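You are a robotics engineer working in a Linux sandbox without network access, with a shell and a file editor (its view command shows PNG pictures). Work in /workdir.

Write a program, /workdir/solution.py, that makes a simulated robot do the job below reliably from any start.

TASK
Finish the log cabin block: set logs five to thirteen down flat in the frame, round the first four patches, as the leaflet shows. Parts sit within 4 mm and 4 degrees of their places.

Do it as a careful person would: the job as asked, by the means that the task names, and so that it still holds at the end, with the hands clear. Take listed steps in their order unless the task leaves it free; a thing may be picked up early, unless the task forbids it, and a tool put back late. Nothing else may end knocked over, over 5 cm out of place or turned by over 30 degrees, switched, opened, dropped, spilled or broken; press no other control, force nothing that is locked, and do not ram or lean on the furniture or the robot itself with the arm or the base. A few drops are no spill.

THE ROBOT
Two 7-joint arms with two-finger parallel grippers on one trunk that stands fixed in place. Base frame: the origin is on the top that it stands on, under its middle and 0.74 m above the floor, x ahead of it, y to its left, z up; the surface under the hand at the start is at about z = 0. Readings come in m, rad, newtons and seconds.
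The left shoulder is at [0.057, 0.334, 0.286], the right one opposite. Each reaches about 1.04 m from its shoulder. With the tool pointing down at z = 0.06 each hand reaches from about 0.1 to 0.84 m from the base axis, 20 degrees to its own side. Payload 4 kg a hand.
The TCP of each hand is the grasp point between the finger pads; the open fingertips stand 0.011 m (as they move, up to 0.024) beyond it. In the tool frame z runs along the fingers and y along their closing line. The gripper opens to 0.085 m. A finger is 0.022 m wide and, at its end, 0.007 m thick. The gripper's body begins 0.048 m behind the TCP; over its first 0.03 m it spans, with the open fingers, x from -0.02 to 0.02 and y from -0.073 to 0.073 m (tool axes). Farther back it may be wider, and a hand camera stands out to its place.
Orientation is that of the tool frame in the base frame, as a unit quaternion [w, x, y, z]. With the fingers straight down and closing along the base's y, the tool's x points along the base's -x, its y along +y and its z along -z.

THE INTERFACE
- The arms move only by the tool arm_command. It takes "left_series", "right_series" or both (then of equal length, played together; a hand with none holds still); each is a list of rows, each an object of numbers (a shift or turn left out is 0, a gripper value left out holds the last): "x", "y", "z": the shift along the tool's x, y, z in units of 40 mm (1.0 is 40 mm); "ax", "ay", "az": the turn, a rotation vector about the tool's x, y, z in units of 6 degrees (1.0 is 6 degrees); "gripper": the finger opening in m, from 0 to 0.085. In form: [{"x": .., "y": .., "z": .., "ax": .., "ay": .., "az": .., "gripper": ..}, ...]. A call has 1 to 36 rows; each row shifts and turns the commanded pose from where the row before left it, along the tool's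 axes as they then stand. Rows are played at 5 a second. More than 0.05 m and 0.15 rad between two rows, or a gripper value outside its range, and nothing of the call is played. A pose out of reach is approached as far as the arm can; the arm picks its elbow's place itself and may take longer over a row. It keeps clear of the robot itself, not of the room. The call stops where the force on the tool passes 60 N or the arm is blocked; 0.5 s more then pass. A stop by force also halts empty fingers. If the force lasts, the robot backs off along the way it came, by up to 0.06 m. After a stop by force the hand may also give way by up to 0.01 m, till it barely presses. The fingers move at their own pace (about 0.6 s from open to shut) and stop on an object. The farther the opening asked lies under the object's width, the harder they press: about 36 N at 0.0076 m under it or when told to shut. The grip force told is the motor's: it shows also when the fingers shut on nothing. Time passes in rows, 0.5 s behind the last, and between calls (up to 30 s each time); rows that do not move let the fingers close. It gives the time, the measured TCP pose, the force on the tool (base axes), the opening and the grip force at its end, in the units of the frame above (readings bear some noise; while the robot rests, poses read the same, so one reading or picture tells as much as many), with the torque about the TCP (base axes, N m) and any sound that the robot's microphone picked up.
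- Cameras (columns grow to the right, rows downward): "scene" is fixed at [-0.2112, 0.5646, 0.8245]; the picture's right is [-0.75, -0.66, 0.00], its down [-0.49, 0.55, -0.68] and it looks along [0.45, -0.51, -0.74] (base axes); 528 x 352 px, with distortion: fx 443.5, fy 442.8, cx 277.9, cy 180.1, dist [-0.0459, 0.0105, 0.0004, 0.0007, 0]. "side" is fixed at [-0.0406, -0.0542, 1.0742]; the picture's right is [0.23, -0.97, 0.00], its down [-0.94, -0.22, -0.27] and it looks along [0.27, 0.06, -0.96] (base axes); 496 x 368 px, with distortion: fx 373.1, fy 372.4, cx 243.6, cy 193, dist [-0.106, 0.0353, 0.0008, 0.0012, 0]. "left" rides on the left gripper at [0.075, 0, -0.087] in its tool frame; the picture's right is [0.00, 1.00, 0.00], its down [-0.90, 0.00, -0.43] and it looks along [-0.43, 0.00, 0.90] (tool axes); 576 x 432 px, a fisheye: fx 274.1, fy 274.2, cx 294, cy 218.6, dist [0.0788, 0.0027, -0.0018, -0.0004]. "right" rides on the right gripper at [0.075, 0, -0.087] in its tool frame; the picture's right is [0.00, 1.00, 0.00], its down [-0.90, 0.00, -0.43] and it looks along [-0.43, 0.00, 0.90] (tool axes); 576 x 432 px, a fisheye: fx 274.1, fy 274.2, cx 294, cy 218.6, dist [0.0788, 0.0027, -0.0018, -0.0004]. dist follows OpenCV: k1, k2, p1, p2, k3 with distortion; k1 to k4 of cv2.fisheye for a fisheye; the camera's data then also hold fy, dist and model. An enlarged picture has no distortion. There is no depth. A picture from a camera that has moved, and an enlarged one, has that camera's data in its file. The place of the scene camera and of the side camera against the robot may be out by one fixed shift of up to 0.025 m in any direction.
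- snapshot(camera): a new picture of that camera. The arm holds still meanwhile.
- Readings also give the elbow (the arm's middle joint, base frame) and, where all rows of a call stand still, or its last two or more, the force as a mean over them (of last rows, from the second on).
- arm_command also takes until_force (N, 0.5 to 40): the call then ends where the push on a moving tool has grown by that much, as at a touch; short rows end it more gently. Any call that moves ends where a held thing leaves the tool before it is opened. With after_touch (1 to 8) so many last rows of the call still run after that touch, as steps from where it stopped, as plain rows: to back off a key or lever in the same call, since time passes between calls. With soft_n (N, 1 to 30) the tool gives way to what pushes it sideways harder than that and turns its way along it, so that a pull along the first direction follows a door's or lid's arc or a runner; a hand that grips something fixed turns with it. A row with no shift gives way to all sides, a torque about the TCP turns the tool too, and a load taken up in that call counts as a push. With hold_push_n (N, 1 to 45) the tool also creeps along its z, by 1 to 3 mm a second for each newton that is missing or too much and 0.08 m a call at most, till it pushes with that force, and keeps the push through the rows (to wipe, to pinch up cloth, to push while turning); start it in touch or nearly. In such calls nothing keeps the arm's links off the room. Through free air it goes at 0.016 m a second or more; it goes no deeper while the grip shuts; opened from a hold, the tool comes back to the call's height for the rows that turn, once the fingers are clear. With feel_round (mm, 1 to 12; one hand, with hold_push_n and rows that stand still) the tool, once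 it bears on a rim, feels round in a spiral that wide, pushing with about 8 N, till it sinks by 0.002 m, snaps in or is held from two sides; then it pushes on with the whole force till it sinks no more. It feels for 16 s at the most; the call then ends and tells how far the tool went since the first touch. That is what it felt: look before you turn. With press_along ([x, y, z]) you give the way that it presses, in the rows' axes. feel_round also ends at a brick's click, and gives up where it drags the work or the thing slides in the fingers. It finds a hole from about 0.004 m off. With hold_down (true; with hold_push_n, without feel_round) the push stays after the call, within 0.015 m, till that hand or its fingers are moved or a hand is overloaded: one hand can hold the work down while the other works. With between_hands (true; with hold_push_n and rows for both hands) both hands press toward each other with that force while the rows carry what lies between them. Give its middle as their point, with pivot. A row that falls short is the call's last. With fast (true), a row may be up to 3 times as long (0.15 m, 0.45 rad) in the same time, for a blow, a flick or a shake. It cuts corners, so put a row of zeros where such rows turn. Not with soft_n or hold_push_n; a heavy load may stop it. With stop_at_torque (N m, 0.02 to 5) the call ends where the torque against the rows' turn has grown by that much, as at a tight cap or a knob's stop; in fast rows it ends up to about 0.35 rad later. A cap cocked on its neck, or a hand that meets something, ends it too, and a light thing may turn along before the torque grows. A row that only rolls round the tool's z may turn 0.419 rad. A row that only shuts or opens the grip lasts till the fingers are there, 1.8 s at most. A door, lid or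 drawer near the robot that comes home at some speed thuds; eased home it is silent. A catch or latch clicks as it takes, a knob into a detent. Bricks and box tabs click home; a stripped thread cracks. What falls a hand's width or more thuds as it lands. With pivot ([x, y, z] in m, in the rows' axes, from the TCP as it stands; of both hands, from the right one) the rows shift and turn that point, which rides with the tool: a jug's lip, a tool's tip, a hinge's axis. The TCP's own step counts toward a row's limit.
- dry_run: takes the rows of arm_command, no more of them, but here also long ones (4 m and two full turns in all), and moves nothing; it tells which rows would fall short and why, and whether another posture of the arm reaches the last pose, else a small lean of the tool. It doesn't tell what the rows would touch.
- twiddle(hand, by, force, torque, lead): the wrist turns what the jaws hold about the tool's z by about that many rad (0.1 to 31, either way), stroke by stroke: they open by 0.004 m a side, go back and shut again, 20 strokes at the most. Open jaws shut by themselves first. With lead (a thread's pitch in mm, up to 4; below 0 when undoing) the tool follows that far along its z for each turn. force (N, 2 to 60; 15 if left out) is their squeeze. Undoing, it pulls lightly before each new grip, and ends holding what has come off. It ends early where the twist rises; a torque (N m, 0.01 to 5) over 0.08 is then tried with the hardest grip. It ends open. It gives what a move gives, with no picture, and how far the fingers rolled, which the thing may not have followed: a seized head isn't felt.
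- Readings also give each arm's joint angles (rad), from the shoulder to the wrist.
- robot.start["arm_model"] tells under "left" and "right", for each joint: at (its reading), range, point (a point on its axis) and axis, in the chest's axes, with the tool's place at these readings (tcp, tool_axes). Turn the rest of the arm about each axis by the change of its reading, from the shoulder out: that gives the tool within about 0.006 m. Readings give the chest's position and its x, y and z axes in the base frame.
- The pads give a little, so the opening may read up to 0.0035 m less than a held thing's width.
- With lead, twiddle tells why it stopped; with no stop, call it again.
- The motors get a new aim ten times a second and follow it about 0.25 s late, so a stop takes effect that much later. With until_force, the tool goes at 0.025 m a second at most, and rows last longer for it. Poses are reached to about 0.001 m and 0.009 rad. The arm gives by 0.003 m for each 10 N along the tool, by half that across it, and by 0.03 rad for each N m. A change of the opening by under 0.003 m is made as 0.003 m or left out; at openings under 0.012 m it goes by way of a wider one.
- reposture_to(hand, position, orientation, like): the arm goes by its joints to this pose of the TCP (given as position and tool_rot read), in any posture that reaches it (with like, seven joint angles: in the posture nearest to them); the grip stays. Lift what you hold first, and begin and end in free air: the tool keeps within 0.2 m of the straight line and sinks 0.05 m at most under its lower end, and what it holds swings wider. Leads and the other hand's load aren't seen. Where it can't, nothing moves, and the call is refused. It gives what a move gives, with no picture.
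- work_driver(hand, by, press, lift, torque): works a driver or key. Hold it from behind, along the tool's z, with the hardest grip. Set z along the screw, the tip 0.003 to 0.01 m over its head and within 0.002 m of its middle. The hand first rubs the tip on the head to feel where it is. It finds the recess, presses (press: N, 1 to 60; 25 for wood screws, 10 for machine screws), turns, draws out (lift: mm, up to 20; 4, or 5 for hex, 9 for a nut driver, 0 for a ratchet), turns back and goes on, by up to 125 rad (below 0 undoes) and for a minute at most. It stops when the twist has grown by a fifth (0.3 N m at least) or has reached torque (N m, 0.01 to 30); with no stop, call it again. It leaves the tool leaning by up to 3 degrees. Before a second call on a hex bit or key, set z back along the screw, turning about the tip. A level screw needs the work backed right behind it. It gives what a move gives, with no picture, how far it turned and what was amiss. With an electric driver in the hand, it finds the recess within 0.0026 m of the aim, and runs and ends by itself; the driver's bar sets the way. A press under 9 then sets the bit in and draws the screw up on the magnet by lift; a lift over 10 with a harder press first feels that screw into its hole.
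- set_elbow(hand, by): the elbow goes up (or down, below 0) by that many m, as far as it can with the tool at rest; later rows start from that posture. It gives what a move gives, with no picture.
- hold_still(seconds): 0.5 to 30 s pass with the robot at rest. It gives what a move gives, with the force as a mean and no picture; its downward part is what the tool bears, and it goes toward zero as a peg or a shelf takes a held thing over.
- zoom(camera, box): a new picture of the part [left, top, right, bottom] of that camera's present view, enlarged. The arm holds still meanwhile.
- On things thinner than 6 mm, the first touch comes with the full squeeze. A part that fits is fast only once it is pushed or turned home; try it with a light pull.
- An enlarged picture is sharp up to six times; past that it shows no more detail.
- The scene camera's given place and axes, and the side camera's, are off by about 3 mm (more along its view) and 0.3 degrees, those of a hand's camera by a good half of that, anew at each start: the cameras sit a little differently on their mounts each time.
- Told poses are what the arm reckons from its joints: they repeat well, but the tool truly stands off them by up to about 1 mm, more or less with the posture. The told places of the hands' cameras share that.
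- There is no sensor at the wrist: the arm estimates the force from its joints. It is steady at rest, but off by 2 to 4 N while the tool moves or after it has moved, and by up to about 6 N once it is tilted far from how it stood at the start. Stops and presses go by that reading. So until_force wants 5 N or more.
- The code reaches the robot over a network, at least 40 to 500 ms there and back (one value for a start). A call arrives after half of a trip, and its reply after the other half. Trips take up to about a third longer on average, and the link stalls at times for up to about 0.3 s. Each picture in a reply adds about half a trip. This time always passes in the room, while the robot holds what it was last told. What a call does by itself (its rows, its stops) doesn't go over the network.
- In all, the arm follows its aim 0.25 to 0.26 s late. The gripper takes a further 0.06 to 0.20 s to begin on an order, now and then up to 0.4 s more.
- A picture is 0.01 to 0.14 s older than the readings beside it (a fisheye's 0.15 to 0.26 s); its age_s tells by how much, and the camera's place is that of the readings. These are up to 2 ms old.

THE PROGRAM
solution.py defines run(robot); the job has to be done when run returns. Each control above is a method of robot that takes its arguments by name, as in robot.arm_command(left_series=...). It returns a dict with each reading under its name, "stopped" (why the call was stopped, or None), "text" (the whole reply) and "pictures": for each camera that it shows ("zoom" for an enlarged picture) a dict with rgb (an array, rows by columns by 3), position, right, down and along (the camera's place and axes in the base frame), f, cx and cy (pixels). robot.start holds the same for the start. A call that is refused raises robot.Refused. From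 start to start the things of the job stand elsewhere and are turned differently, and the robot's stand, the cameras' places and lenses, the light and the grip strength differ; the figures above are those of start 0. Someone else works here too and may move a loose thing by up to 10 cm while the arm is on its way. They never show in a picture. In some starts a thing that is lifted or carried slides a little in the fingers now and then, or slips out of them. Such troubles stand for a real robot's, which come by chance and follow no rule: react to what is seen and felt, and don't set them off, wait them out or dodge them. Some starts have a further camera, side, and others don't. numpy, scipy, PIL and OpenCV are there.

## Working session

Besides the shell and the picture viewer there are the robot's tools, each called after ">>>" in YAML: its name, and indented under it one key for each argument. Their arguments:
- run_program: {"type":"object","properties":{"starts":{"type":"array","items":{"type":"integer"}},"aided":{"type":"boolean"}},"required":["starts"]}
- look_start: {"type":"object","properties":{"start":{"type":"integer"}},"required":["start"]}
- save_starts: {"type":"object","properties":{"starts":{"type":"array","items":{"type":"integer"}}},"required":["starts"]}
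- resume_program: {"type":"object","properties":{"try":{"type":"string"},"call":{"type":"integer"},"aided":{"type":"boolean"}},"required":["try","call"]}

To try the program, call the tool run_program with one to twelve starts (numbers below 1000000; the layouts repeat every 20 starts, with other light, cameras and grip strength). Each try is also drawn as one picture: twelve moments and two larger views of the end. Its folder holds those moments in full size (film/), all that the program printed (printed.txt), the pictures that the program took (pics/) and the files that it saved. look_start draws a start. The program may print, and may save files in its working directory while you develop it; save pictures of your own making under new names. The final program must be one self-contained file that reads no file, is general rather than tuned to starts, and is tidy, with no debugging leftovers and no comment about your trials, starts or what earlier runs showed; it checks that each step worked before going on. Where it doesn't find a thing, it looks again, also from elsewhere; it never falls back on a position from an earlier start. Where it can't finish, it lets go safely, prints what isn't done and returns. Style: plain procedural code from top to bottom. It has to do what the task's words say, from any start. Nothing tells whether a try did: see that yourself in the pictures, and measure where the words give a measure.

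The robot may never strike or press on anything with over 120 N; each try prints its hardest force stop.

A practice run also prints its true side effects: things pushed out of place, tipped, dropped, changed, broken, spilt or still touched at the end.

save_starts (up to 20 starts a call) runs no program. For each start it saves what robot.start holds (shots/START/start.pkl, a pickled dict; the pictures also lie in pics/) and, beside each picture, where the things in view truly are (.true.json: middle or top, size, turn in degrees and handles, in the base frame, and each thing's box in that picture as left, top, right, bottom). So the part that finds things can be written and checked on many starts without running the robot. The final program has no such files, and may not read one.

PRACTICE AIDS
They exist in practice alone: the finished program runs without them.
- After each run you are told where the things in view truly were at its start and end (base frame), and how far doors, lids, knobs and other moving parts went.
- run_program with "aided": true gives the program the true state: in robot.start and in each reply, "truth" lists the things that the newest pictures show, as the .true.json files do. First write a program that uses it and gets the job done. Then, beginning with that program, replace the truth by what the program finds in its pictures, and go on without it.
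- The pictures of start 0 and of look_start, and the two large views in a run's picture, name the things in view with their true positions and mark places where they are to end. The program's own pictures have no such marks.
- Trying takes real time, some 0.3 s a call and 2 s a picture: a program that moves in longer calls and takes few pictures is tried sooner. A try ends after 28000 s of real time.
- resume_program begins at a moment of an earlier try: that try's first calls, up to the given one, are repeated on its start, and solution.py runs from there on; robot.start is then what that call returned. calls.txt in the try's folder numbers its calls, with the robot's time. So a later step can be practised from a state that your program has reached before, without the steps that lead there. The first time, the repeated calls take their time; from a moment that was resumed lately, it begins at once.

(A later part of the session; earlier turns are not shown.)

View /workdir/v/a.png

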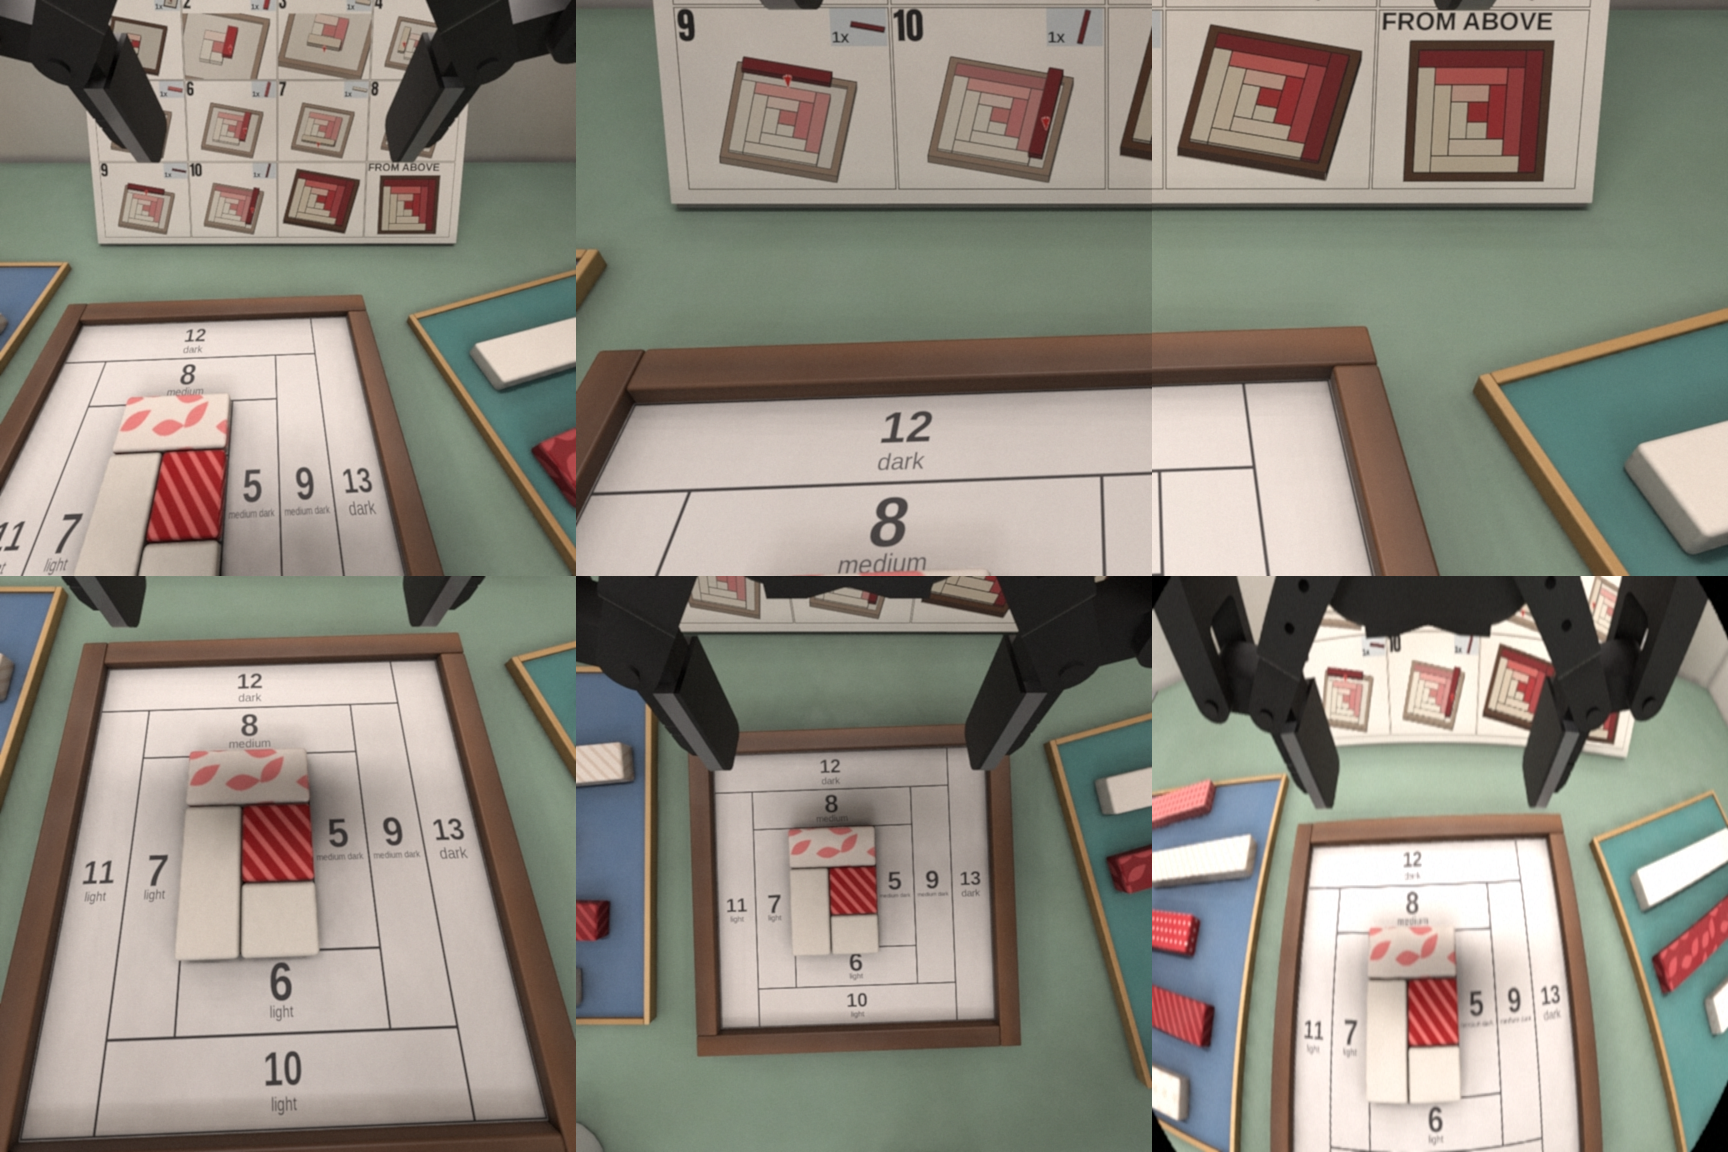

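```bash
cd /workdir; cat > ex_base.py <<'E'
import numpy as np, cv2, time, pickle
from scipy.spatial.transform import Rotation as Rot
np.set_printoptions(precision=4,suppress=True,linewidth=160)
def quat_R(q): return Rot.from_quat([q[1],q[2],q[3],q[0]]).as_matrix()
def down(yaw, pitch=0):
    return Rot.from_euler('z',yaw).as_matrix() @ Rot.from_euler('y',pitch).as_matrix()@ np.diag([-1.,1,-1])
def rows_to(p0,R0,p1,R1,grip=None,step=0.04,astep=0.14):
    rv=Rot.from_matrix(R0.T@R1).as_rotvec()
    n=max(1,int(np.ceil(max(np.linalg.norm(p1-p0)/step,np.linalg.norm(rv)/astep))))
    rows=[];R=R0
    for i in range(n):
        d=R.T@(p1-p0)/n/0.04; a=np.degrees(rv/n)/6
        r=dict(x=d[0],y=d[1],z=d[2],ax=a[0],ay=a[1],az=a[2])
        if grip is not None: r['gripper']=grip
        rows.append({k:float(v) for k,v in r.items()})
        R=R@Rot.from_rotvec(rv/n).as_matrix()
    return rows
class Ex:
    def __init__(s,robot): s.r=robot; s.s=robot.start; s.log=[]
    def pose(s,h): return np.array(s.s[h+'_position']),quat_R(s.s[h+'_tool_rot'])
    def cmd(s,h,rows,**kw):
        s.s=s.r.arm_command(**{h+'_series':rows},**kw)
        if s.s['stopped']: print('  stopped',s.s['stopped'])
    def go(s,h,p,R,grip=None,step=0.04,hold=0,**kw):
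        s.cmd(h,rows_to(*s.pose(h),np.array(p),R,grip,step)+[{'x':0.}]*hold,**kw)
        s.show(h,p,R)
    def show(s,h,p,R):
        a,b=s.pose(h)
        print(h,'t',s.s['clock'],'p',a,'err mm',(a-p)*1e3,'mrad',Rot.from_matrix(b@R.T).as_rotvec().round(4)*1e3,'F',s.s[h+'_force'],'w',s.s[h+'_width'],s.s[h+'_grasp_force'])
    def pic(s,h,box=None):
        r=s.r.snapshot(camera=h) if box is None else s.r.zoom(camera=h,box=box)
        p=list(r['pictures'].values())[0]
        s.log.append(dict(pic=p,hand=h,state={k:v for k,v in s.s.items() if k not in('pictures',)},truth=r.get('truth')))
        return p
    def save(s): pickle.dump(s.log,open('log.pkl','wb'))
E
cat ex_base.py > solution.py; cat >> solution.py <<'E'
def run(robot):
    e=Ex(robot)
    e.go('left',[0.35,0.42,0.3],down(0))
    e.go('right',[0.36,0.015,0.30],down(0,-0.65),hold=2)
    e.pic('right',[170,130,420,330])
    e.go('right',[0.37,0.015,0.36],down(0,-0.55),hold=2)
    e.pic('right',[170,130,420,330])
    c=np.array([0.314,0.064,0])
    for yaw in (0,-np.pi/2,-np.pi,-3*np.pi/2):
        R=down(yaw)
        p=c-R[:,0]*0.05+[0,0,0.2]
        e.go('right',p,R)
        for k in range(2):
            e.s=robot.hold_still(seconds=0.5); e.show('right',p,R)
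        e.pic('right')
        e.pic('right',[150,0,440,290])
    R=down(-np.pi); p=c+[0,0,0.12]
    e.go('right',p,R,hold=3)
    print('zero rows')
    for k in range(3):
        e.cmd('right',[{'x':0.}]); e.show('right',p,R)
    print('small steps')
    for k in range(5):
        e.cmd('right',[{'y':0.0003/0.04}]); p=p+R[:,1]*0.0003; e.show('right',p,R)
    for k in range(5):
        e.cmd('right',[{'y':-0.0003/0.04}]); p=p-R[:,1]*0.0003; e.show('right',p,R)
    for k in range(4):
        e.cmd('right',[{'az':0.15/6}]); R=R@Rot.from_euler('z',0.15,degrees=True).as_matrix(); e.show('right',p,R)
    for k in range(4):
        e.cmd('right',[{'az':-0.15/6}]); R=R@Rot.from_euler('z',-0.15,degrees=True).as_matrix(); e.show('right',p,R)
    print('touch')
    R=down(-np.pi/2)
    for w in (0.0,0.031,0.045,0.06):
        e.go('right',[0.46,-0.04,0.06],R,grip=w,hold=4)
        e.pic('right')
        e.go('right',[0.46,-0.04,0.034],R,hold=2)
        e.go('right',[0.46,-0.04,0.01],R,step=0.001,until_force=5)
        e.s=robot.hold_still(seconds=0.5); e.show('right',p,R)
        e.go('right',[0.46,-0.04,0.06],R)
    e.save()
E
```

```text
(no output)
```

>>> run_program:
  starts: [0]

```text
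start 0: the program crashed; ended at 59 s after 57 calls; force stops 1, the hardest at 60 N; side effects: lc frame is still touched; picture: runs/004_start0/film.png
truly, at the start (base frame, m): block frame middle [0.314, 0.064, 0.017], turned -88.0 degrees; pale flowered log middle [0.225, 0.366, 0.016], turned -88.0 degrees; dark striped log middle [0.287, 0.374, 0.016], turned -91.0 degrees; dotted log middle [0.349, 0.366, 0.016], turned -89.0 degrees; pale striped log middle [0.412, 0.338, 0.016], turned -85.0 degrees; checked log middle [0.475, 0.412, 0.016], turned 97.0 degrees; flowered log middle [0.194, -0.281, 0.016], turned 105.0 degrees; pale dotted log middle [0.292, -0.276, 0.016], turned -76.0 degrees; dark leafy log middle [0.354, -0.267, 0.016], turned -74.0 degrees; plain log middle [0.412, -0.243, 0.016], turned -77.0 degrees; log cabin leaflet middle [0.633, 0.015, 0.133], turned -90.0 degrees; blue log tray middle [0.349, 0.37, 0.006], turned -90.0 degrees; teal log tray middle [0.323, -0.272, 0.006], turned -75.0 degrees
truly, at the end (base frame, m): block frame middle [0.314, 0.064, 0.017], turned -88.0 degrees; pale flowered log middle [0.225, 0.366, 0.016], turned -88.0 degrees; dark striped log middle [0.287, 0.374, 0.016], turned -91.0 degrees; dotted log middle [0.349, 0.366, 0.016], turned -89.0 degrees; pale striped log middle [0.412, 0.338, 0.016], turned -85.0 degrees; checked log middle [0.475, 0.412, 0.016], turned 97.0 degrees; flowered log middle [0.194, -0.281, 0.016], turned 105.0 degrees; pale dotted log middle [0.292, -0.276, 0.016], turned -76.0 degrees; dark leafy log middle [0.354, -0.267, 0.016], turned -74.0 degrees; plain log middle [0.412, -0.243, 0.016], turned -77.0 degrees; log cabin leaflet middle [0.633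, 0.015, 0.133], turned -90.0 degrees; teal log tray middle [0.323, -0.272, 0.006], turned -75.0 degrees; blue log tray middle [0.349, 0.37, 0.006], turned -90.0 degrees
0.314  0.064  0.1198] err mm [ 0.   0.  -0.2] mrad [-2.   0.  -8.8] F [0.1, -0.2, 0.5] w 0.0851 0.0
right t 46.3 p [0.3144 0.0645 0.1197] err mm [ 0.4  0.5 -0.3] mrad [-2.   0.  -3.4] F [-0.4, -0.5, 0.2] w 0.0851 0.1
right t 47.1 p [0.3143 0.0646 0.12  ] err mm [0.3 0.6 0. ] mrad [ 0.  0. -6.] F [-0.4, -0.5, 0.2] w 0.0851 0.0
touch
right t 51.0 p [ 0.4605 -0.0393  0.0596] err mm [ 0.5  0.7 -0.4] mrad [ 0.  -2.8  2.8] F [-0.2, -0.2, -0.1] w 0.0 26.0
  stopped stopped in row 2 (right hand): the force on the tool passed its limit at 60 N (the readings are from after the stop); the commanded pose is now the measured one
right t 52.1 p [ 0.4596 -0.0397  0.0454] err mm [-0.4  0.3 11.4] mrad [-1.4  1.4  2.8] F [-1.6, 0.9, 0.8] w 0.0039 3.0
  stopped stopped in row 4 (right hand): the force on the tool changed by as much as was asked; the commanded pose now lies on the row's line, as far along as the tool got
right t 53.6 p [ 0.4589 -0.0395  0.0451] err mm [-1.1  0.5 35.1] mrad [-2.8 -0.   2.8] F [0.1, 0.5, 1.1] w 0.0 0.2
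right t 54.7 p [ 0.4603 -0.0397  0.0451] err mm [ 146.3 -103.7  -74.9] mrad [ 0.  -2.8  2.8] F [-0.1, 0.7, 0.2] w 0.0 0.0
right t 55.5 p [ 0.4596 -0.0402  0.0596] err mm [-0.4 -0.2 -0.4] mrad [ 0.  -2.8  2.8] F [-0.6, 0.1, -0.6] w 0.0 0.0
right t 57.1 p [ 0.4601 -0.0398  0.0607] err mm [0.1 0.2 0.7] mrad [-4.2  1.4 -2.8] F [0.4, 0.1, -0.1] w 0.0308 0.0
right t 58.5 p [ 0.4582 -0.039   0.0483] err mm [-1.8  1.  14.3] mrad [ 4.2 18.4 -0. ] F [-8.4, -5.7, 31.5] w 0.0336 8.0
Traceback (most recent call last):
  File "solution.py", line 72, in run
    e.go('right',[0.46,-0.04,0.01],R,step=0.001,until_force=5)
    ~~~~^^^^^^^^^^^^^^^^^^^^^^^^^^^^^^^^^^^^^^^^^^^^^^^^^^^^^^
  File "solution.py", line 25, in go
    s.cmd(h,rows_to(*s.pose(h),np.array(p),R,grip,step)+[{'x':0.}]*hold,**kw)
    ~~~~~^^^^^^^^^^^^^^^^^^^^^^^^^^^^^^^^^^^^^^^^^^^^^^^^^^^^^^^^^^^^^^^^^^^^
  File "solution.py", line 22, in cmd
    s.s=s.r.arm_command(**{h+'_series':rows},**kw)
        ~~~~~~~~~~~~~~~^^^^^^^^^^^^^^^^^^^^^^^^^^^
Refused: the rows must be a list of 1 to 36 entries
```

```bash
cd /workdir; head -42 runs/004_start0/printed.txt | cut -c1-150; python3 -c "
import cv2,numpy as np,glob
fs=sorted(glob.glob('runs/004_start0/pics/*zoom.png'));print(fs)
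r=lambda n: cv2.rotate(cv2.imread(n),cv2.ROTATE_180)
cv2.imwrite('v/a.png',np.vstack([np.hstack([r(f) for f in fs[:3]]),np.hstack([r(f) for f in fs[3:6]])]))
"
```

```text
left t 1.6 p [0.3496 0.42   0.2997] err mm [-0.4  0.  -0.3] mrad [-4. -6.  0.] F [-1.2, 0.8, -0.7] w 0.0851 0.1
right t 3.7 p [0.36   0.0154 0.2998] err mm [ 0.   0.4 -0.2] mrad [-2.5 -3.6 -5.1] F [1.4, 0.0, 0.0] w 0.0851 0.0
right t 5.3 p [0.3702 0.0146 0.3607] err mm [ 0.2 -0.4  0.7] mrad [6.6 3.3 6. ] F [0.6, 1.4, -1.3] w 0.0851 0.0
right t 7.1 p [0.3646 0.0635 0.1998] err mm [ 0.6 -0.5 -0.2] mrad [-4.  0.  0.] F [0.4, -0.9, 0.7] w 0.0851 0.1
right t 8.2 p [0.3646 0.0631 0.1995] err mm [ 0.6 -0.9 -0.5] mrad [-2.  0.  0.] F [-0.1, -1.0, 0.5] w 0.0851 0.0
right t 9.3 p [0.3646 0.0631 0.1995] err mm [ 0.6 -0.9 -0.5] mrad [-2.  0.  0.] F [-0.2, -0.9, 0.5] w 0.0851 0.1
right t 12.7 p [0.3135 0.0142 0.1996] err mm [-0.5  0.2 -0.4] mrad [ 2.8  0.  -0. ] F [0.1, -0.9, 0.5] w 0.0851 0.0
right t 13.8 p [0.3136 0.0142 0.1996] err mm [-0.4  0.2 -0.4] mrad [ 2.8  0.  -2.8] F [0.4, -0.5, 0.6] w 0.0851 0.0
right t 14.9 p [0.3136 0.0142 0.1996] err mm [-0.4  0.2 -0.4] mrad [ 2.8  0.  -2.8] F [0.5, -0.5, 0.6] w 0.0851 0.0
right t 18.2 p [0.2634 0.0642 0.1996] err mm [-0.6  0.2 -0.4] mrad [-2. -4. -4.] F [0.2, 0.2, -0.2] w 0.0851 0.1
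right t 19.3 p [0.2637 0.0639 0.1996] err mm [-0.3 -0.1 -0.4] mrad [-2. -4. -2.] F [0.3, 0.3, -0.2] w 0.0851 0.1
right t 20.5 p [0.2637 0.0639 0.1996] err mm [-0.3 -0.1 -0.4] mrad [-2. -4. -2.] F [0.2, 0.3, -0.2] w 0.0851 0.0
right t 23.8 p [0.3138 0.1139 0.1988] err mm [-0.2 -0.1 -1.2] mrad [-8.5 -0.   2.8] F [1.1, -0.3, 0.6] w 0.0851 0.1
right t 24.9 p [0.3139 0.1136 0.199 ] err mm [-0.1 -0.4 -1. ] mrad [-5.7  2.8  5.7] F [1.0, -0.3, 0.6] w 0.0851 0.0
right t 26.1 p [0.3138 0.1136 0.1989] err mm [-0.2 -0.4 -1.1] mrad [-5.7  2.8  5.7] F [1.0, -0.4, 0.6] w 0.0851 0.1
right t 30.0 p [0.3145 0.0647 0.12  ] err mm [0.5 0.7 0. ] mrad [-2. -0. -6.] F [-0.2, 0.0, 0.8] w 0.0851 0.0
zero rows
right t 30.9 p [0.3145 0.0647 0.12  ] err mm [0.5 0.7 0. ] mrad [-2. -0. -6.] F [-0.2, 0.1, 0.7] w 0.0851 0.0
right t 31.7 p [0.3145 0.0647 0.12  ] err mm [0.5 0.7 0. ] mrad [ 0.  0. -6.] F [-0.1, 0.0, 0.7] w 0.0851 0.1
right t 32.5 p [0.3145 0.0647 0.12  ] err mm [0.5 0.7 0. ] mrad [-2. -0. -6.] F [-0.2, 0.0, 0.7] w 0.0851 0.1
small steps
right t 33.3 p [0.3145 0.0647 0.12  ] err mm [0.5 1.  0. ] mrad [-2. -0. -6.] F [-0.1, 0.0, 0.6] w 0.0851 0.0
right t 34.1 p [0.3145 0.0647 0.12  ] err mm [0.5 1.3 0. ] mrad [-2. -0. -6.] F [-0.2, 0.0, 0.7] w 0.0851 0.1
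right t 34.9 p [0.3141 0.0642 0.1199] err mm [ 0.1  1.1 -0.1] mrad [ 0.  0. -6.] F [0.2, 0.5, 0.2] w 0.0851 0.1
right t 35.7 p [0.3142 0.064  0.1198] err mm [ 0.2  1.2 -0.2] mrad [-2. -0. -6.] F [0.2, 0.5, 0.1] w 0.0851 0.1
right t 36.5 p [0.3149 0.0631 0.1196] err mm [ 0.9  0.6 -0.4] mrad [-2. -0. -6.] F [0.5, 0.8, 0.0] w 0.0851 0.0
right t 37.3 p [0.3148 0.0632 0.1197] err mm [ 0.8  0.4 -0.3] mrad [ 0.  0. -6.] F [0.5, 0.9, 0.0] w 0.0851 0.0
right t 38.1 p [0.314  0.0642 0.1198] err mm [ 0.   1.1 -0.2] mrad [ 0.  0. -6.] F [0.5, 1.2, 0.5] w 0.0851 0.0
right t 38.9 p [0.3141 0.064  0.1197] err mm [ 0.1  0.6 -0.3] mrad [-2. -0. -6.] F [0.5, 1.1, 0.4] w 0.0851 0.1
right t 39.7 p [0.3141 0.0641 0.1198] err mm [ 0.1  0.4 -0.2] mrad [-2. -0. -6.] F [0.5, 1.2, 0.4] w 0.0851 0.0
right t 40.5 p [0.314  0.0641 0.1198] err mm [ 0.   0.1 -0.2] mrad [-2. -0. -6.] F [0.5, 1.2, 0.4] w 0.0851 0.1
right t 41.5 p [0.314  0.0641 0.1198] err mm [ 0.   0.1 -0.2] mrad [-2.   0.  -3.4] F [0.6, 1.2, 0.5] w 0.0851 0.1
right t 42.3 p [0.314  0.0641 0.1198] err mm [ 0.   0.1 -0.2] mrad [ 0.   0.  -0.8] F [0.5, 1.2, 0.4] w 0.0851 0.1
right t 43.1 p [0.314  0.0641 0.1198] err mm [ 0.   0.1 -0.2] mrad [ 0.   0.  -6.1] F [0.1, -0.1, 0.5] w 0.0851 0.1
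right t 43.9 p [0.314  0.064  0.1197] err mm [ 0.   0.  -0.3] mrad [-2.   0.  -3.5] F [0.1, -0.1, 0.5] w 0.0851 0.0
right t 44.7 p [0.314  0.0641 0.1198] err mm [ 0.   0.1 -0.2] mrad [-2.   0.  -6.1] F [0.2, -0.2, 0.5] w 0.0851 0.1
right t 45.5 p [0.314  0.064  0.1198] err mm [ 0.   0.  -0.2] mrad [-2.   0.  -8.8] F [0.1, -0.2, 0.5] w 0.0851 0.0
right t 46.3 p [0.3144 0.0645 0.1197] err mm [ 0.4  0.5 -0.3] mrad [-2.   0.  -3.4] F [-0.4, -0.5, 0.2] w 0.0851 0.1
right t 47.1 p [0.3143 0.0646 0.12  ] err mm [0.3 0.6 0. ] mrad [ 0.  0. -6.] F [-0.4, -0.5, 0.2] w 0.0851 0.0
touch
right t 51.0 p [ 0.4605 -0.0393  0.0596] err mm [ 0.5  0.7 -0.4] mrad [ 0.  -2.8  2.8] F [-0.2, -0.2, -0.1] w 0.0 26.0
  stopped stopped in row 2 (right hand): the force on the tool passed its limit at 60 N (the readings are from after the stop); the commanded pose is 
['runs/004_start0/pics/003_zoom.png', 'runs/004_start0/pics/006_zoom.png', 'runs/004_start0/pics/011_zoom.png', 'runs/004_start0/pics/017_zoom.png', 'runs/004_start0/pics/023_zoom.png', 'runs/004_start0/pics/029_zoom.png']
```

View /workdir/v/a.png

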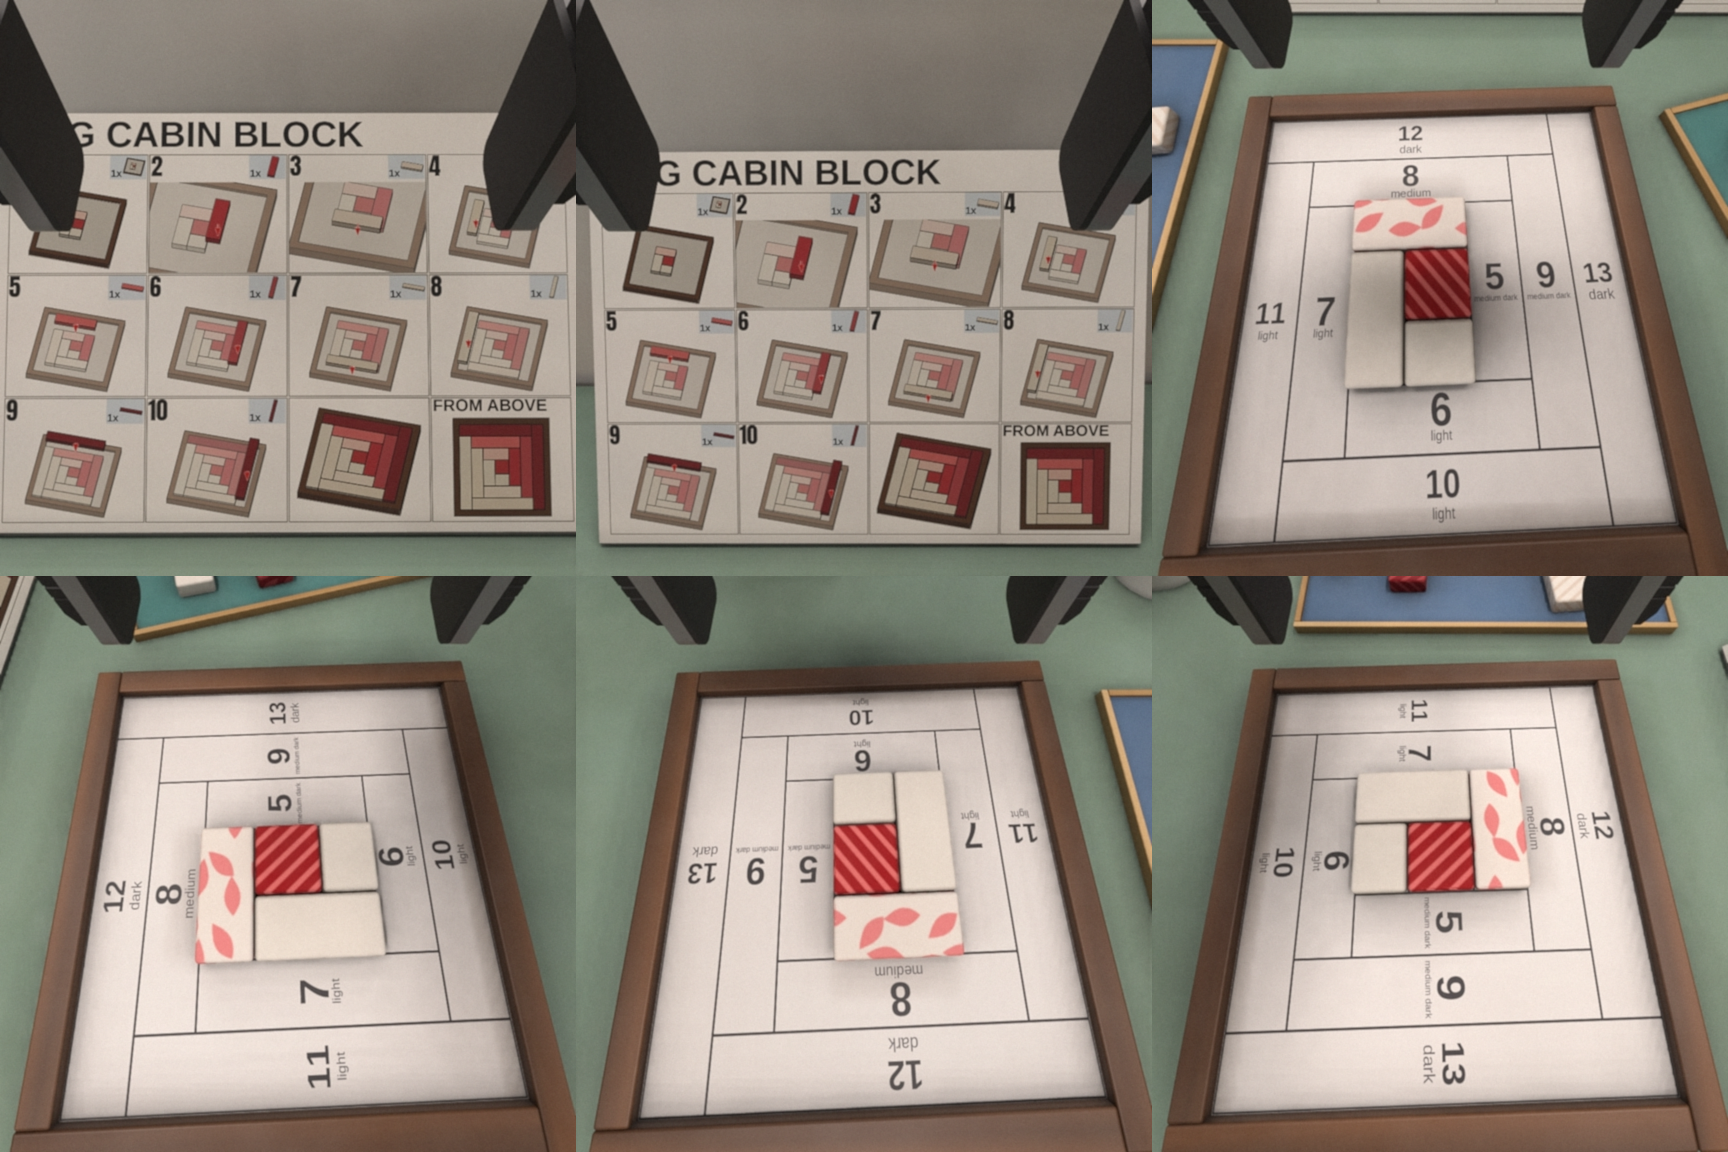

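```bash
cd /workdir; cat > lib.py <<'E'
import numpy as np, cv2, json, glob
from scipy.spatial.transform import Rotation as Rot
from scipy.ndimage import map_coordinates
np.set_printoptions(precision=4,suppress=True,linewidth=160)
def load(f):
    f=f.replace('.png','')
    d=json.load(open(f+'.json'))
    for k in('position','right','down','along','dist'):
        if k in d: d[k]=np.array(d[k],float)
    d['rgb']=cv2.imread(f+'.png')[:,:,::-1].copy()
    return d
def project(pic,P,corr=None):
    A=np.array([pic['right'],pic['down'],pic['along']])
    q=(np.asarray(P)-pic['position'])@A.T
    if corr is not None:
        q=(q-corr[:3])@Rot.from_rotvec(corr[3:6]).as_matrix()
    x,y,z=q[...,0],q[...,1],q[...,2]
    m=pic.get('model')
    if m=='fisheye':
        r=np.hypot(x,y)+1e-12; t=np.arctan2(r,z); k=pic['dist']
        d=t*(1+k[0]*t**2+k[1]*t**4+k[2]*t**6+k[3]*t**8)/r
        u,v=x*d,y*d
    else:
        u,v=x/z,y/z
        if m:
            k1,k2,p1,p2,k3=pic['dist']; r2=u*u+v*v; g=1+k1*r2+k2*r2**2+k3*r2**3
            u,v=u*g+2*p1*u*v+p2*(r2+2*u*u), v*g+p1*(r2+2*v*v)+2*p2*u*v
    return np.stack([pic['f']*u+pic['cx'],pic.get('fy',pic['f'])*v+pic['cy']],-1)
def ortho(pic,c,yaw,half,z,res,corr=None):
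    g=np.arange(-half,half,res)
    U,V=np.meshgrid(g,-g)
    P=np.stack([c[0]+U*np.cos(yaw)-V*np.sin(yaw),c[1]+U*np.sin(yaw)+V*np.cos(yaw),U*0+z],-1)
    uv=project(pic,P,corr).astype(np.float32)
    return cv2.remap(pic['rgb'],uv[...,0],uv[...,1],cv2.INTER_CUBIC)
E
cat > geo.py <<'E'
from lib import *
from scipy.optimize import least_squares
pics=[load(f) for f in sorted(glob.glob('runs/004_start0/pics/*zoom.png'))[2:]]
pics+=[load('runs/003_start0/pics/010_zoom'),load('runs/003_start0/pics/013_zoom')]
# params: cx cy yaw zf  a b c(lines) | zr in out | corr6 | floor half
names='cx cy yaw zf l1 l2 l3 zr rin rout zp p1 p2'.split()
x0=np.array([0.314,0.064,np.radians(-88),0.018,0.01905,0.0508,0.08255,0.025,0.1155,0.1315,0.034,0.0187,0.0505,0,0,0,0,0,0])
def segs(x):
    cx,cy,yaw,zf,a,b,c,zr,ri,ro,zp,p1,p2=x[:13]; e=0.11
    L=[((b,-b),(b,b)),((c,-c),(c,c)),((-b,-c),(-b,-b-.004)),((-c,-e),(-c,c)),((c,c),(c,e)),((-e,c),(c,c)),((-c,-c),(c,-c)),((c,-e),(c,-c)),((-c,b),(-b-.004,b)),((a+.01,b),(b,b)),((a+.01,-b),(b,-b))]
    S=[('line',(*p,zf),(*q,zf)) for p,q in L]
    for k in range(4):
        R=np.linalg.matrix_power(np.array([[0,-1],[1,0]]),k)
        S.append(('out',(*(R@[ro,-.11]),zr),(*(R@[ro,.11]),zr)))
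        S.append(('in',(*(R@[ri,-.10]),zr),(*(R@[ri,.10]),zr)))
        S.append(('foot',(*(R@[ri,-.10]),zf),(*(R@[ri,.10]),zf)))
    return S
def W(x,p):
    p=np.array(p); c,s=np.cos(x[2]),np.sin(x[2])
    return np.stack([x[0]+c*p[...,0]-s*p[...,1],x[1]+s*p[...,0]+c*p[...,1],p[...,2]],-1)
ts=np.linspace(.1,.9,12)[:,None]
x=x0.copy()
for it,rng in enumerate((7,4,3,3,3)):
    obs=[]
    for i,pic in enumerate(pics):
        g=cv2.GaussianBlur(pic['rgb'].astype(np.float32),(0,0),0.6)
        for j,(k,a,b) in enumerate(segs(x)):
            if it<2 and k!='line': continue
            P=W(x,np.array(a)*(1-ts)+np.array(b)*ts)
            mid=P.mean(0); outw=mid[:2]-x[:2]; outw/=np.linalg.norm(outw)
            camout=(pic['position'][:2]-mid[:2])@outw>0
            if k=='out' and camout: continue
            if k=='in' and not camout: continue
            if k=='foot' and camout: continue
            uv=project(pic,P,x[13:]); d=np.gradient(uv,axis=0); d/=np.linalg.norm(d,axis=1)[:,None]; n=d[:,::-1]*[1,-1]
            s=np.arange(-rng,rng+.01,.1)
            Q=uv[:,None]+n[:,None]*s[None,:,None]
            prof=np.stack([map_coordinates(g[...,c],[Q[...,1],Q[...,0]],order=3,mode='nearest') for c in range(3)],-1)
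            sc=-prof.mean(-1) if k=='line' else np.linalg.norm(np.gradient(prof,axis=1),axis=-1)
            m=sc.argmax(1)
            for q in range(len(ts)):
                if 2<m[q]<len(s)-3 and 5<uv[q].min() and uv[q].max()<570: obs.append((i,j,q,Q[q,m[q]],n[q]))
    def res(x):
        S=segs(x); U={}
        r=[]
        for i,j,q,p,n in obs:
            if (i,j) not in U: U[i,j]=project(pics[i],W(x,np.array(S[j][1])*(1-ts)+np.array(S[j][2])*ts),x[13:])
            r.append((U[i,j][q]-p)@n)
        return np.r_[r,(x-x0)[:13]*10,(x[13:16])/0.002*.3,x[16:]/0.003*.3]
    sol=least_squares(res,x,loss='soft_l1',f_scale=.3); x=sol.x
    print(len(obs),np.median(abs(sol.fun)),dict(zip(names,(x[:13]*1e3).round(2).tolist())),x[13:]*1e3)
r=sol.fun[:len(obs)];S=segs(x)
for i in range(len(pics)):
    print(i,[(S[j][0][0],round(float(np.median([r[k] for k,o in enumerate(obs) if o[0]==i and o[1]==j])),1)) for j in range(len(S)) if any(o[0]==i and o[1]==j for o in obs)])
ims=[ortho(p,x[:2],x[2],0.14,z,0.0004,x[13:]) for p,z in((pics[0],x[3]),(pics[2],0.034))]
cv2.imwrite('v/a.png',np.hstack(ims)[:,:,::-1]); np.save('geo.npy',x)
E
python3 geo.py
```

```text
779 0.08251355383706185 {'cx': 313.64, 'cy': 64.52, 'yaw': -1533.18, 'zf': 18.1, 'l1': 4.36, 'l2': 50.7, 'l3': 82.49, 'zr': 25.0, 'rin': 115.5, 'rout': 131.5, 'zp': 34.0, 'p1': 18.7, 'p2': 50.5} [-1.7091  0.4761  2.2022 -1.2433  2.7132 -0.6138]
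784 0.09711950918440253 {'cx': 313.63, 'cy': 64.52, 'yaw': -1533.05, 'zf': 18.16, 'l1': 20.01, 'l2': 50.66, 'l3': 82.44, 'zr': 25.0, 'rin': 115.5, 'rout': 131.5, 'zp': 34.0, 'p1': 18.7, 'p2': 50.5} [-1.6735  0.4991  2.3662 -0.9794  2.6167 -0.7368]
1176 0.1377399610752217 {'cx': 313.65, 'cy': 64.53, 'yaw': -1532.63, 'zf': 17.9, 'l1': 16.81, 'l2': 50.59, 'l3': 82.33, 'zr': 26.38, 'rin': 114.12, 'rout': 130.97, 'zp': 34.0, 'p1': 18.7, 'p2': 50.5} [-1.497  -0.2263  2.6717 -3.1849  2.2218 -1.4471]
1282 0.10169917512394946 {'cx': 313.66, 'cy': 64.53, 'yaw': -1532.55, 'zf': 18.45, 'l1': 17.47, 'l2': 50.57, 'l3': 82.29, 'zr': 26.31, 'rin': 113.24, 'rout': 131.18, 'zp': 34.0, 'p1': 18.7, 'p2': 50.5} [-1.5698  0.5152  2.5559 -0.7611  2.3965 -1.3377]
1305 0.10371426936451522 {'cx': 313.65, 'cy': 64.53, 'yaw': -1532.57, 'zf': 18.42, 'l1': 19.24, 'l2': 50.58, 'l3': 82.32, 'zr': 26.23, 'rin': 113.26, 'rout': 131.25, 'zp': 34.0, 'p1': 18.7, 'p2': 50.5} [-1.5521  0.5324  2.5094 -0.7306  2.3307 -1.3388]
0 [('l', 0.2), ('l', 0.2), ('l', 0.1), ('l', 0.1), ('l', 0.2), ('l', 0.1), ('l', -0.0), ('l', 0.2), ('l', -0.0), ('l', -0.0), ('l', 0.1), ('o', 0.2), ('f', 0.1), ('o', 0.1), ('f', 0.1), ('o', -0.1), ('f', -0.2), ('f', 0.0)]
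1 [('l', -0.0), ('l', -0.1), ('l', -0.0), ('l', -0.1), ('l', -0.0), ('l', -0.1), ('l', -0.0), ('l', -0.1), ('l', -0.1), ('l', -0.1), ('l', -0.0), ('o', -0.1), ('f', 0.2), ('o', 0.3), ('f', 0.2), ('f', -0.0), ('o', -0.2), ('f', -0.1)]
2 [('l', -0.1), ('l', -0.1), ('l', -0.2), ('l', -0.2), ('l', -0.1), ('l', 0.2), ('l', 0.2), ('l', -0.1), ('l', 0.2), ('l', 0.1), ('l', 0.1), ('o', -0.1), ('f', -0.1), ('f', -0.3), ('o', 0.1), ('f', 0.1), ('o', 0.1), ('f', 0.2)]
3 [('l', 0.2), ('l', 0.2), ('l', 0.2), ('l', 0.2), ('l', 0.1), ('l', 0.0), ('l', -0.0), ('l', 0.2), ('l', -0.0), ('l', -0.0), ('l', -0.0), ('f', 0.1), ('o', 0.1), ('f', -0.1), ('o', -0.2), ('f', -0.1), ('o', -0.0), ('f', -0.1)]
4 [('l', -0.0), ('l', -0.1), ('l', -0.1), ('l', -0.1), ('l', -0.0), ('l', 0.0), ('l', 0.0), ('l', -0.1), ('l', -0.0), ('l', -0.0), ('l', -0.1), ('o', -0.2), ('f', -0.2), ('o', 0.2), ('f', 0.2), ('o', 0.2), ('f', 0.1), ('f', -0.0)]
5 [('l', -0.0), ('l', -0.1), ('l', 0.0), ('l', 0.1), ('l', -0.0), ('l', 0.1), ('l', -0.1), ('l', -0.2), ('l', 0.0), ('l', -0.0), ('l', -0.0), ('o', -0.2), ('f', -0.0), ('o', 0.0), ('f', -0.2), ('o', -0.1), ('f', 0.0), ('o', -0.2), ('f', 0.1)]
```

```bash
cd /workdir; cat > t.py <<'E'
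from lib import *
x=np.load('geo.npy')
pics=[load(f) for f in sorted(glob.glob('runs/004_start0/pics/*zoom.png'))[2:]]
pics+=[load('runs/003_start0/pics/010_zoom'),load('runs/003_start0/pics/013_zoom')]
def W(p):
    p=np.array(p); c,s=np.cos(x[2]),np.sin(x[2])
    return np.stack([x[0]+c*p[...,0]-s*p[...,1],x[1]+s*p[...,0]+c*p[...,1],p[...,2]],-1)
# profile across the wall that is nearest the camera (view 0: wall at -y), and far wall
for name,pi,z,side in(('near wall, top z',0,0.026,(0,-1)),('near wall',1,0.026,(-1,0)),('near wall',2,0.026,(0,1)),('left wall top',4,0.026,(-1,0)),('left wall floor',4,0.018,(-1,0))):
    t=np.arange(0.108,0.1345,0.0005); a=np.linspace(-0.03,0.03,30)
    n=np.array(side); tt=np.array([-n[1],n[0]])
    P=t[:,None,None]*n+a[None,:,None]*tt; P=np.concatenate([P,np.full(P.shape[:2]+(1,),z)],-1)
    uv=project(pics[pi],W(P),x[13:]); g=map_coordinates(pics[pi]['rgb'][...,0].astype(float),[uv[...,1],uv[...,0]],order=1).mean(1)
    print(name,' '.join(f'{a*1e3:.1f}:{b:.0f}' for a,b in zip(t,g)))
a=cv2.resize(pics[4]['rgb'][0:130,0:130],None,fx=6,fy=6,interpolation=cv2.INTER_CUBIC)
b=cv2.resize(pics[0]['rgb'][0:130,420:550],None,fx=6,fy=6,interpolation=cv2.INTER_CUBIC)
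cv2.imwrite('v/a.png',np.hstack([a,b])[:,:,::-1])
E
python3 t.py
```

```text
near wall, top z 108.0:164 108.5:162 109.0:158 109.5:153 110.0:148 110.5:128 111.0:83 111.5:86 112.0:73 112.5:63 113.0:67 113.5:69 114.0:68 114.5:65 115.0:71 115.5:91 116.0:94 116.5:83 117.0:83 117.5:82 118.0:82 118.5:82 119.0:83 119.5:83 120.0:84 120.5:84 121.0:84 121.5:84 122.0:84 122.5:85 123.0:86 123.5:86 124.0:87 124.5:75 125.0:57 125.5:37 126.0:17 126.5:0 127.0:0 127.5:0 128.0:0 128.5:0 129.0:0 129.5:0 130.0:0 130.5:0 131.0:0 131.5:0 132.0:0 132.5:0 133.0:0 133.5:0 134.0:0 134.5:0
near wall 108.0:198 108.5:195 109.0:191 109.5:185 110.0:178 110.5:153 111.0:98 111.5:98 112.0:82 112.5:73 113.0:79 113.5:83 114.0:82 114.5:78 115.0:89 115.5:108 116.0:121 116.5:119 117.0:118 117.5:117 118.0:117 118.5:116 119.0:116 119.5:116 120.0:115 120.5:115 121.0:114 121.5:113 122.0:112 122.5:111 123.0:111 123.5:110 124.0:110 124.5:109 125.0:101 125.5:75 126.0:53 126.5:28 127.0:7 127.5:0 128.0:0 128.5:0 129.0:0 129.5:0 130.0:0 130.5:0 131.0:0 131.5:0 132.0:0 132.5:0 133.0:0 133.5:0 134.0:0 134.5:0
near wall 108.0:195 108.5:193 109.0:189 109.5:184 110.0:174 110.5:124 111.0:62 111.5:65 112.0:67 112.5:70 113.0:76 113.5:78 114.0:76 114.5:76 115.0:88 115.5:102 116.0:120 116.5:124 117.0:124 117.5:123 118.0:123 118.5:123 119.0:123 119.5:123 120.0:123 120.5:123 121.0:123 121.5:124 122.0:124 122.5:125 123.0:126 123.5:128 124.0:129 124.5:130 125.0:132 125.5:107 126.0:76 126.5:45 127.0:13 127.5:0 128.0:0 128.5:0 129.0:0 129.5:0 130.0:0 130.5:0 131.0:0 131.5:0 132.0:0 132.5:0 133.0:0 133.5:0 134.0:0 134.5:0
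left wall top 108.0:171 108.5:166 109.0:152 109.5:121 110.0:91 110.5:76 111.0:62 111.5:52 112.0:53 112.5:57 113.0:60 113.5:62 114.0:63 114.5:65 115.0:74 115.5:89 116.0:103 116.5:108 117.0:107 117.5:106 118.0:106 118.5:106 119.0:106 119.5:106 120.0:105 120.5:105 121.0:104 121.5:104 122.0:103 122.5:103 123.0:102 123.5:102 124.0:101 124.5:101 125.0:100 125.5:100 126.0:100 126.5:101 127.0:101 127.5:101 128.0:101 128.5:101 129.0:102 129.5:102 130.0:101 130.5:96 131.0:93 131.5:103 132.0:116 132.5:117 133.0:116 133.5:115 134.0:116 134.5:117
left wall floor 108.0:193 108.5:191 109.0:189 109.5:187 110.0:184 110.5:181 111.0:178 111.5:175 112.0:171 112.5:166 113.0:154 113.5:126 114.0:95 114.5:79 115.0:65 115.5:54 116.0:52 116.5:56 117.0:59 117.5:61 118.0:63 118.5:64 119.0:69 119.5:81 120.0:96 120.5:106 121.0:108 121.5:107 122.0:106 122.5:106 123.0:106 123.5:106 124.0:106 124.5:106 125.0:105 125.5:105 126.0:104 126.5:103 127.0:103 127.5:102 128.0:102 128.5:102 129.0:101 129.5:101 130.0:100 130.5:100 131.0:101 131.5:101 132.0:101 132.5:101 133.0:101 133.5:102 134.0:102 134.5:102
```

View /workdir/v/a.png

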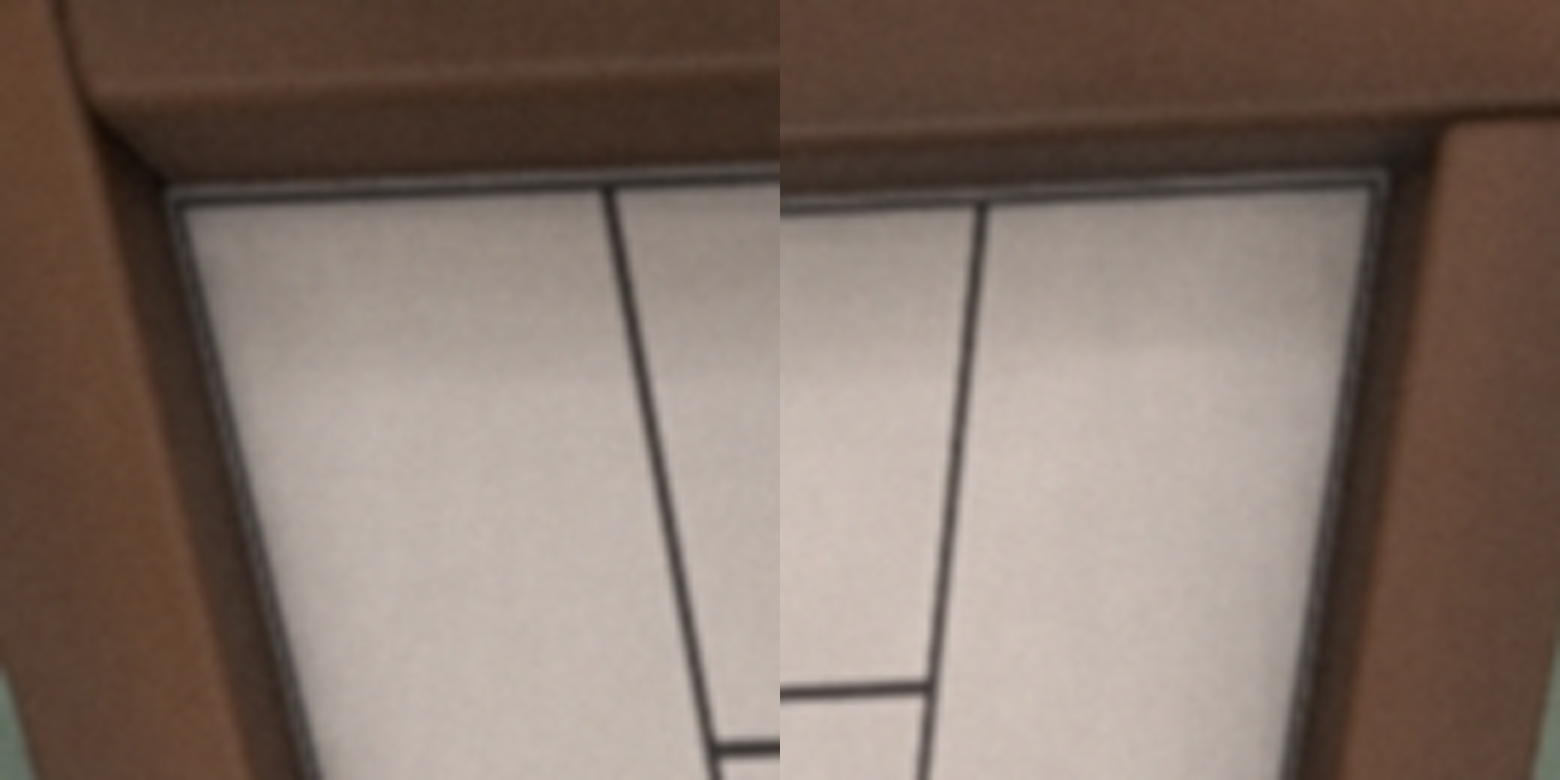

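```bash
cd /workdir; cat >> ex_base.py <<'E'
class Ex2(Ex):
    def __init__(s,robot):
        super().__init__(robot); s.aim={h:Ex.pose(s,h) for h in('left','right')}
    def go(s,h,p,R,grip=None,step=0.04,hold=0,show=True,**kw):
        rows=rows_to(*s.aim[h],np.array(p),R,grip,step)+[{'x':0.}]*hold
        for i in range(0,len(rows),36):
            s.cmd(h,rows[i:i+36],**kw)
            if s.s['stopped']: break
        s.aim[h]=s.pose(h) if s.s['stopped'] else (np.array(p),R)
        if show: s.show(h,p,R)
    def truth(s,n):
        return [t for t in s.s['truth'] if t['name']==n][0]
E
cat ex_base.py > solution.py; cat >> solution.py <<'E'
def run(robot):
    e=Ex2(robot)
    R=down(0); h='right'
    for w in (0.0,0.031,0.045):
        e.go(h,[0.52,-0.30,0.10],R,grip=w,hold=4,show=False)
        e.go(h,[0.52,-0.30,0.032],R,hold=2)
        e.go(h,[0.52,-0.30,0.015],R,step=0.0005,until_force=6)
        e.s=robot.hold_still(seconds=0.5); e.show(h,e.aim[h][0],R)
    e.go(h,[0.50,-0.30,0.15],R,show=False)
    T={t['name']:t for t in robot.start['truth']}
    fc=np.array([0.31365,0.06453,0]); fy=-1.53257
    Rf=Rot.from_euler('z',fy).as_matrix()
    plan=[('dotted log',(1,0),0.0349,0),('pale dotted log',(0,-1),0.0667,0),('pale flowered log',(-1,0),0.0667,-0.0159),('checked log',(0,1),0.0667,-0.0159)]
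    plan=[('dotted log',(0.0349,0),90),('pale dotted log',(0,-0.0667),0),('pale flowered log',(-0.0667,-0.0159),90),('checked log',(-0.0159,0.0667),0)]
    for name,(u,v),ang in plan:
        t=T[name]; c=np.array(t['centre']); h='left' if c[1]>0 else 'right'
        yaw=np.radians(t['yaw']); yaw=(yaw+np.pi)%np.pi-np.pi
        R=down(yaw); top=t['foot_top_z'][1]
        e.go(h,[c[0],c[1],0.12],R,grip=0.05,hold=1)
        e.pic(h)
        z=top-0.005+0.0234
        e.go(h,[c[0],c[1],z],R,step=0.02,hold=1)
        e.pic(h)
        e.go(h,[c[0],c[1],z],R,grip=0.02,hold=3)
        e.pic(h)
        e.go(h,[c[0],c[1],0.08],R,step=0.02)
        print('  held',e.truth(name)); e.pic(h)
        y2=fy+np.radians(ang); y2=yaw+(y2-yaw+np.pi/2)%np.pi-np.pi/2
        if y2>0.5: y2-=np.pi
        R=down(y2); p=fc+Rf@[u,v,0]; out=Rf@([np.sign(u),0,0] if ang==90 else [0,np.sign(v),0])
        e.go(h,p+out*0.003+[0,0,0.08],R,hold=1)
        e.pic(h)
        e.go(h,p+out*0.003+[0,0,0.0584],R,step=0.01,hold=1)
        e.pic(h)
        e.go(h,p-out*0.001+[0,0,0.0584],R,step=0.002,hold=2)
        e.pic(h); print('  pressed',e.truth(name),e.truth('block frame'))
        e.go(h,p-out*0.001+[0,0,0.0584],R,grip=0.042,hold=2)
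        e.pic(h)
        e.go(h,p+[0,0,0.14],R,step=0.02)
        e.pic(h); print('  placed',e.truth(name),'want',p)
        e.go(h,[0.35,0.3 if h=='left' else -0.3,0.2],R,show=False)
    e.save()
E
```

```text
(no output)
```

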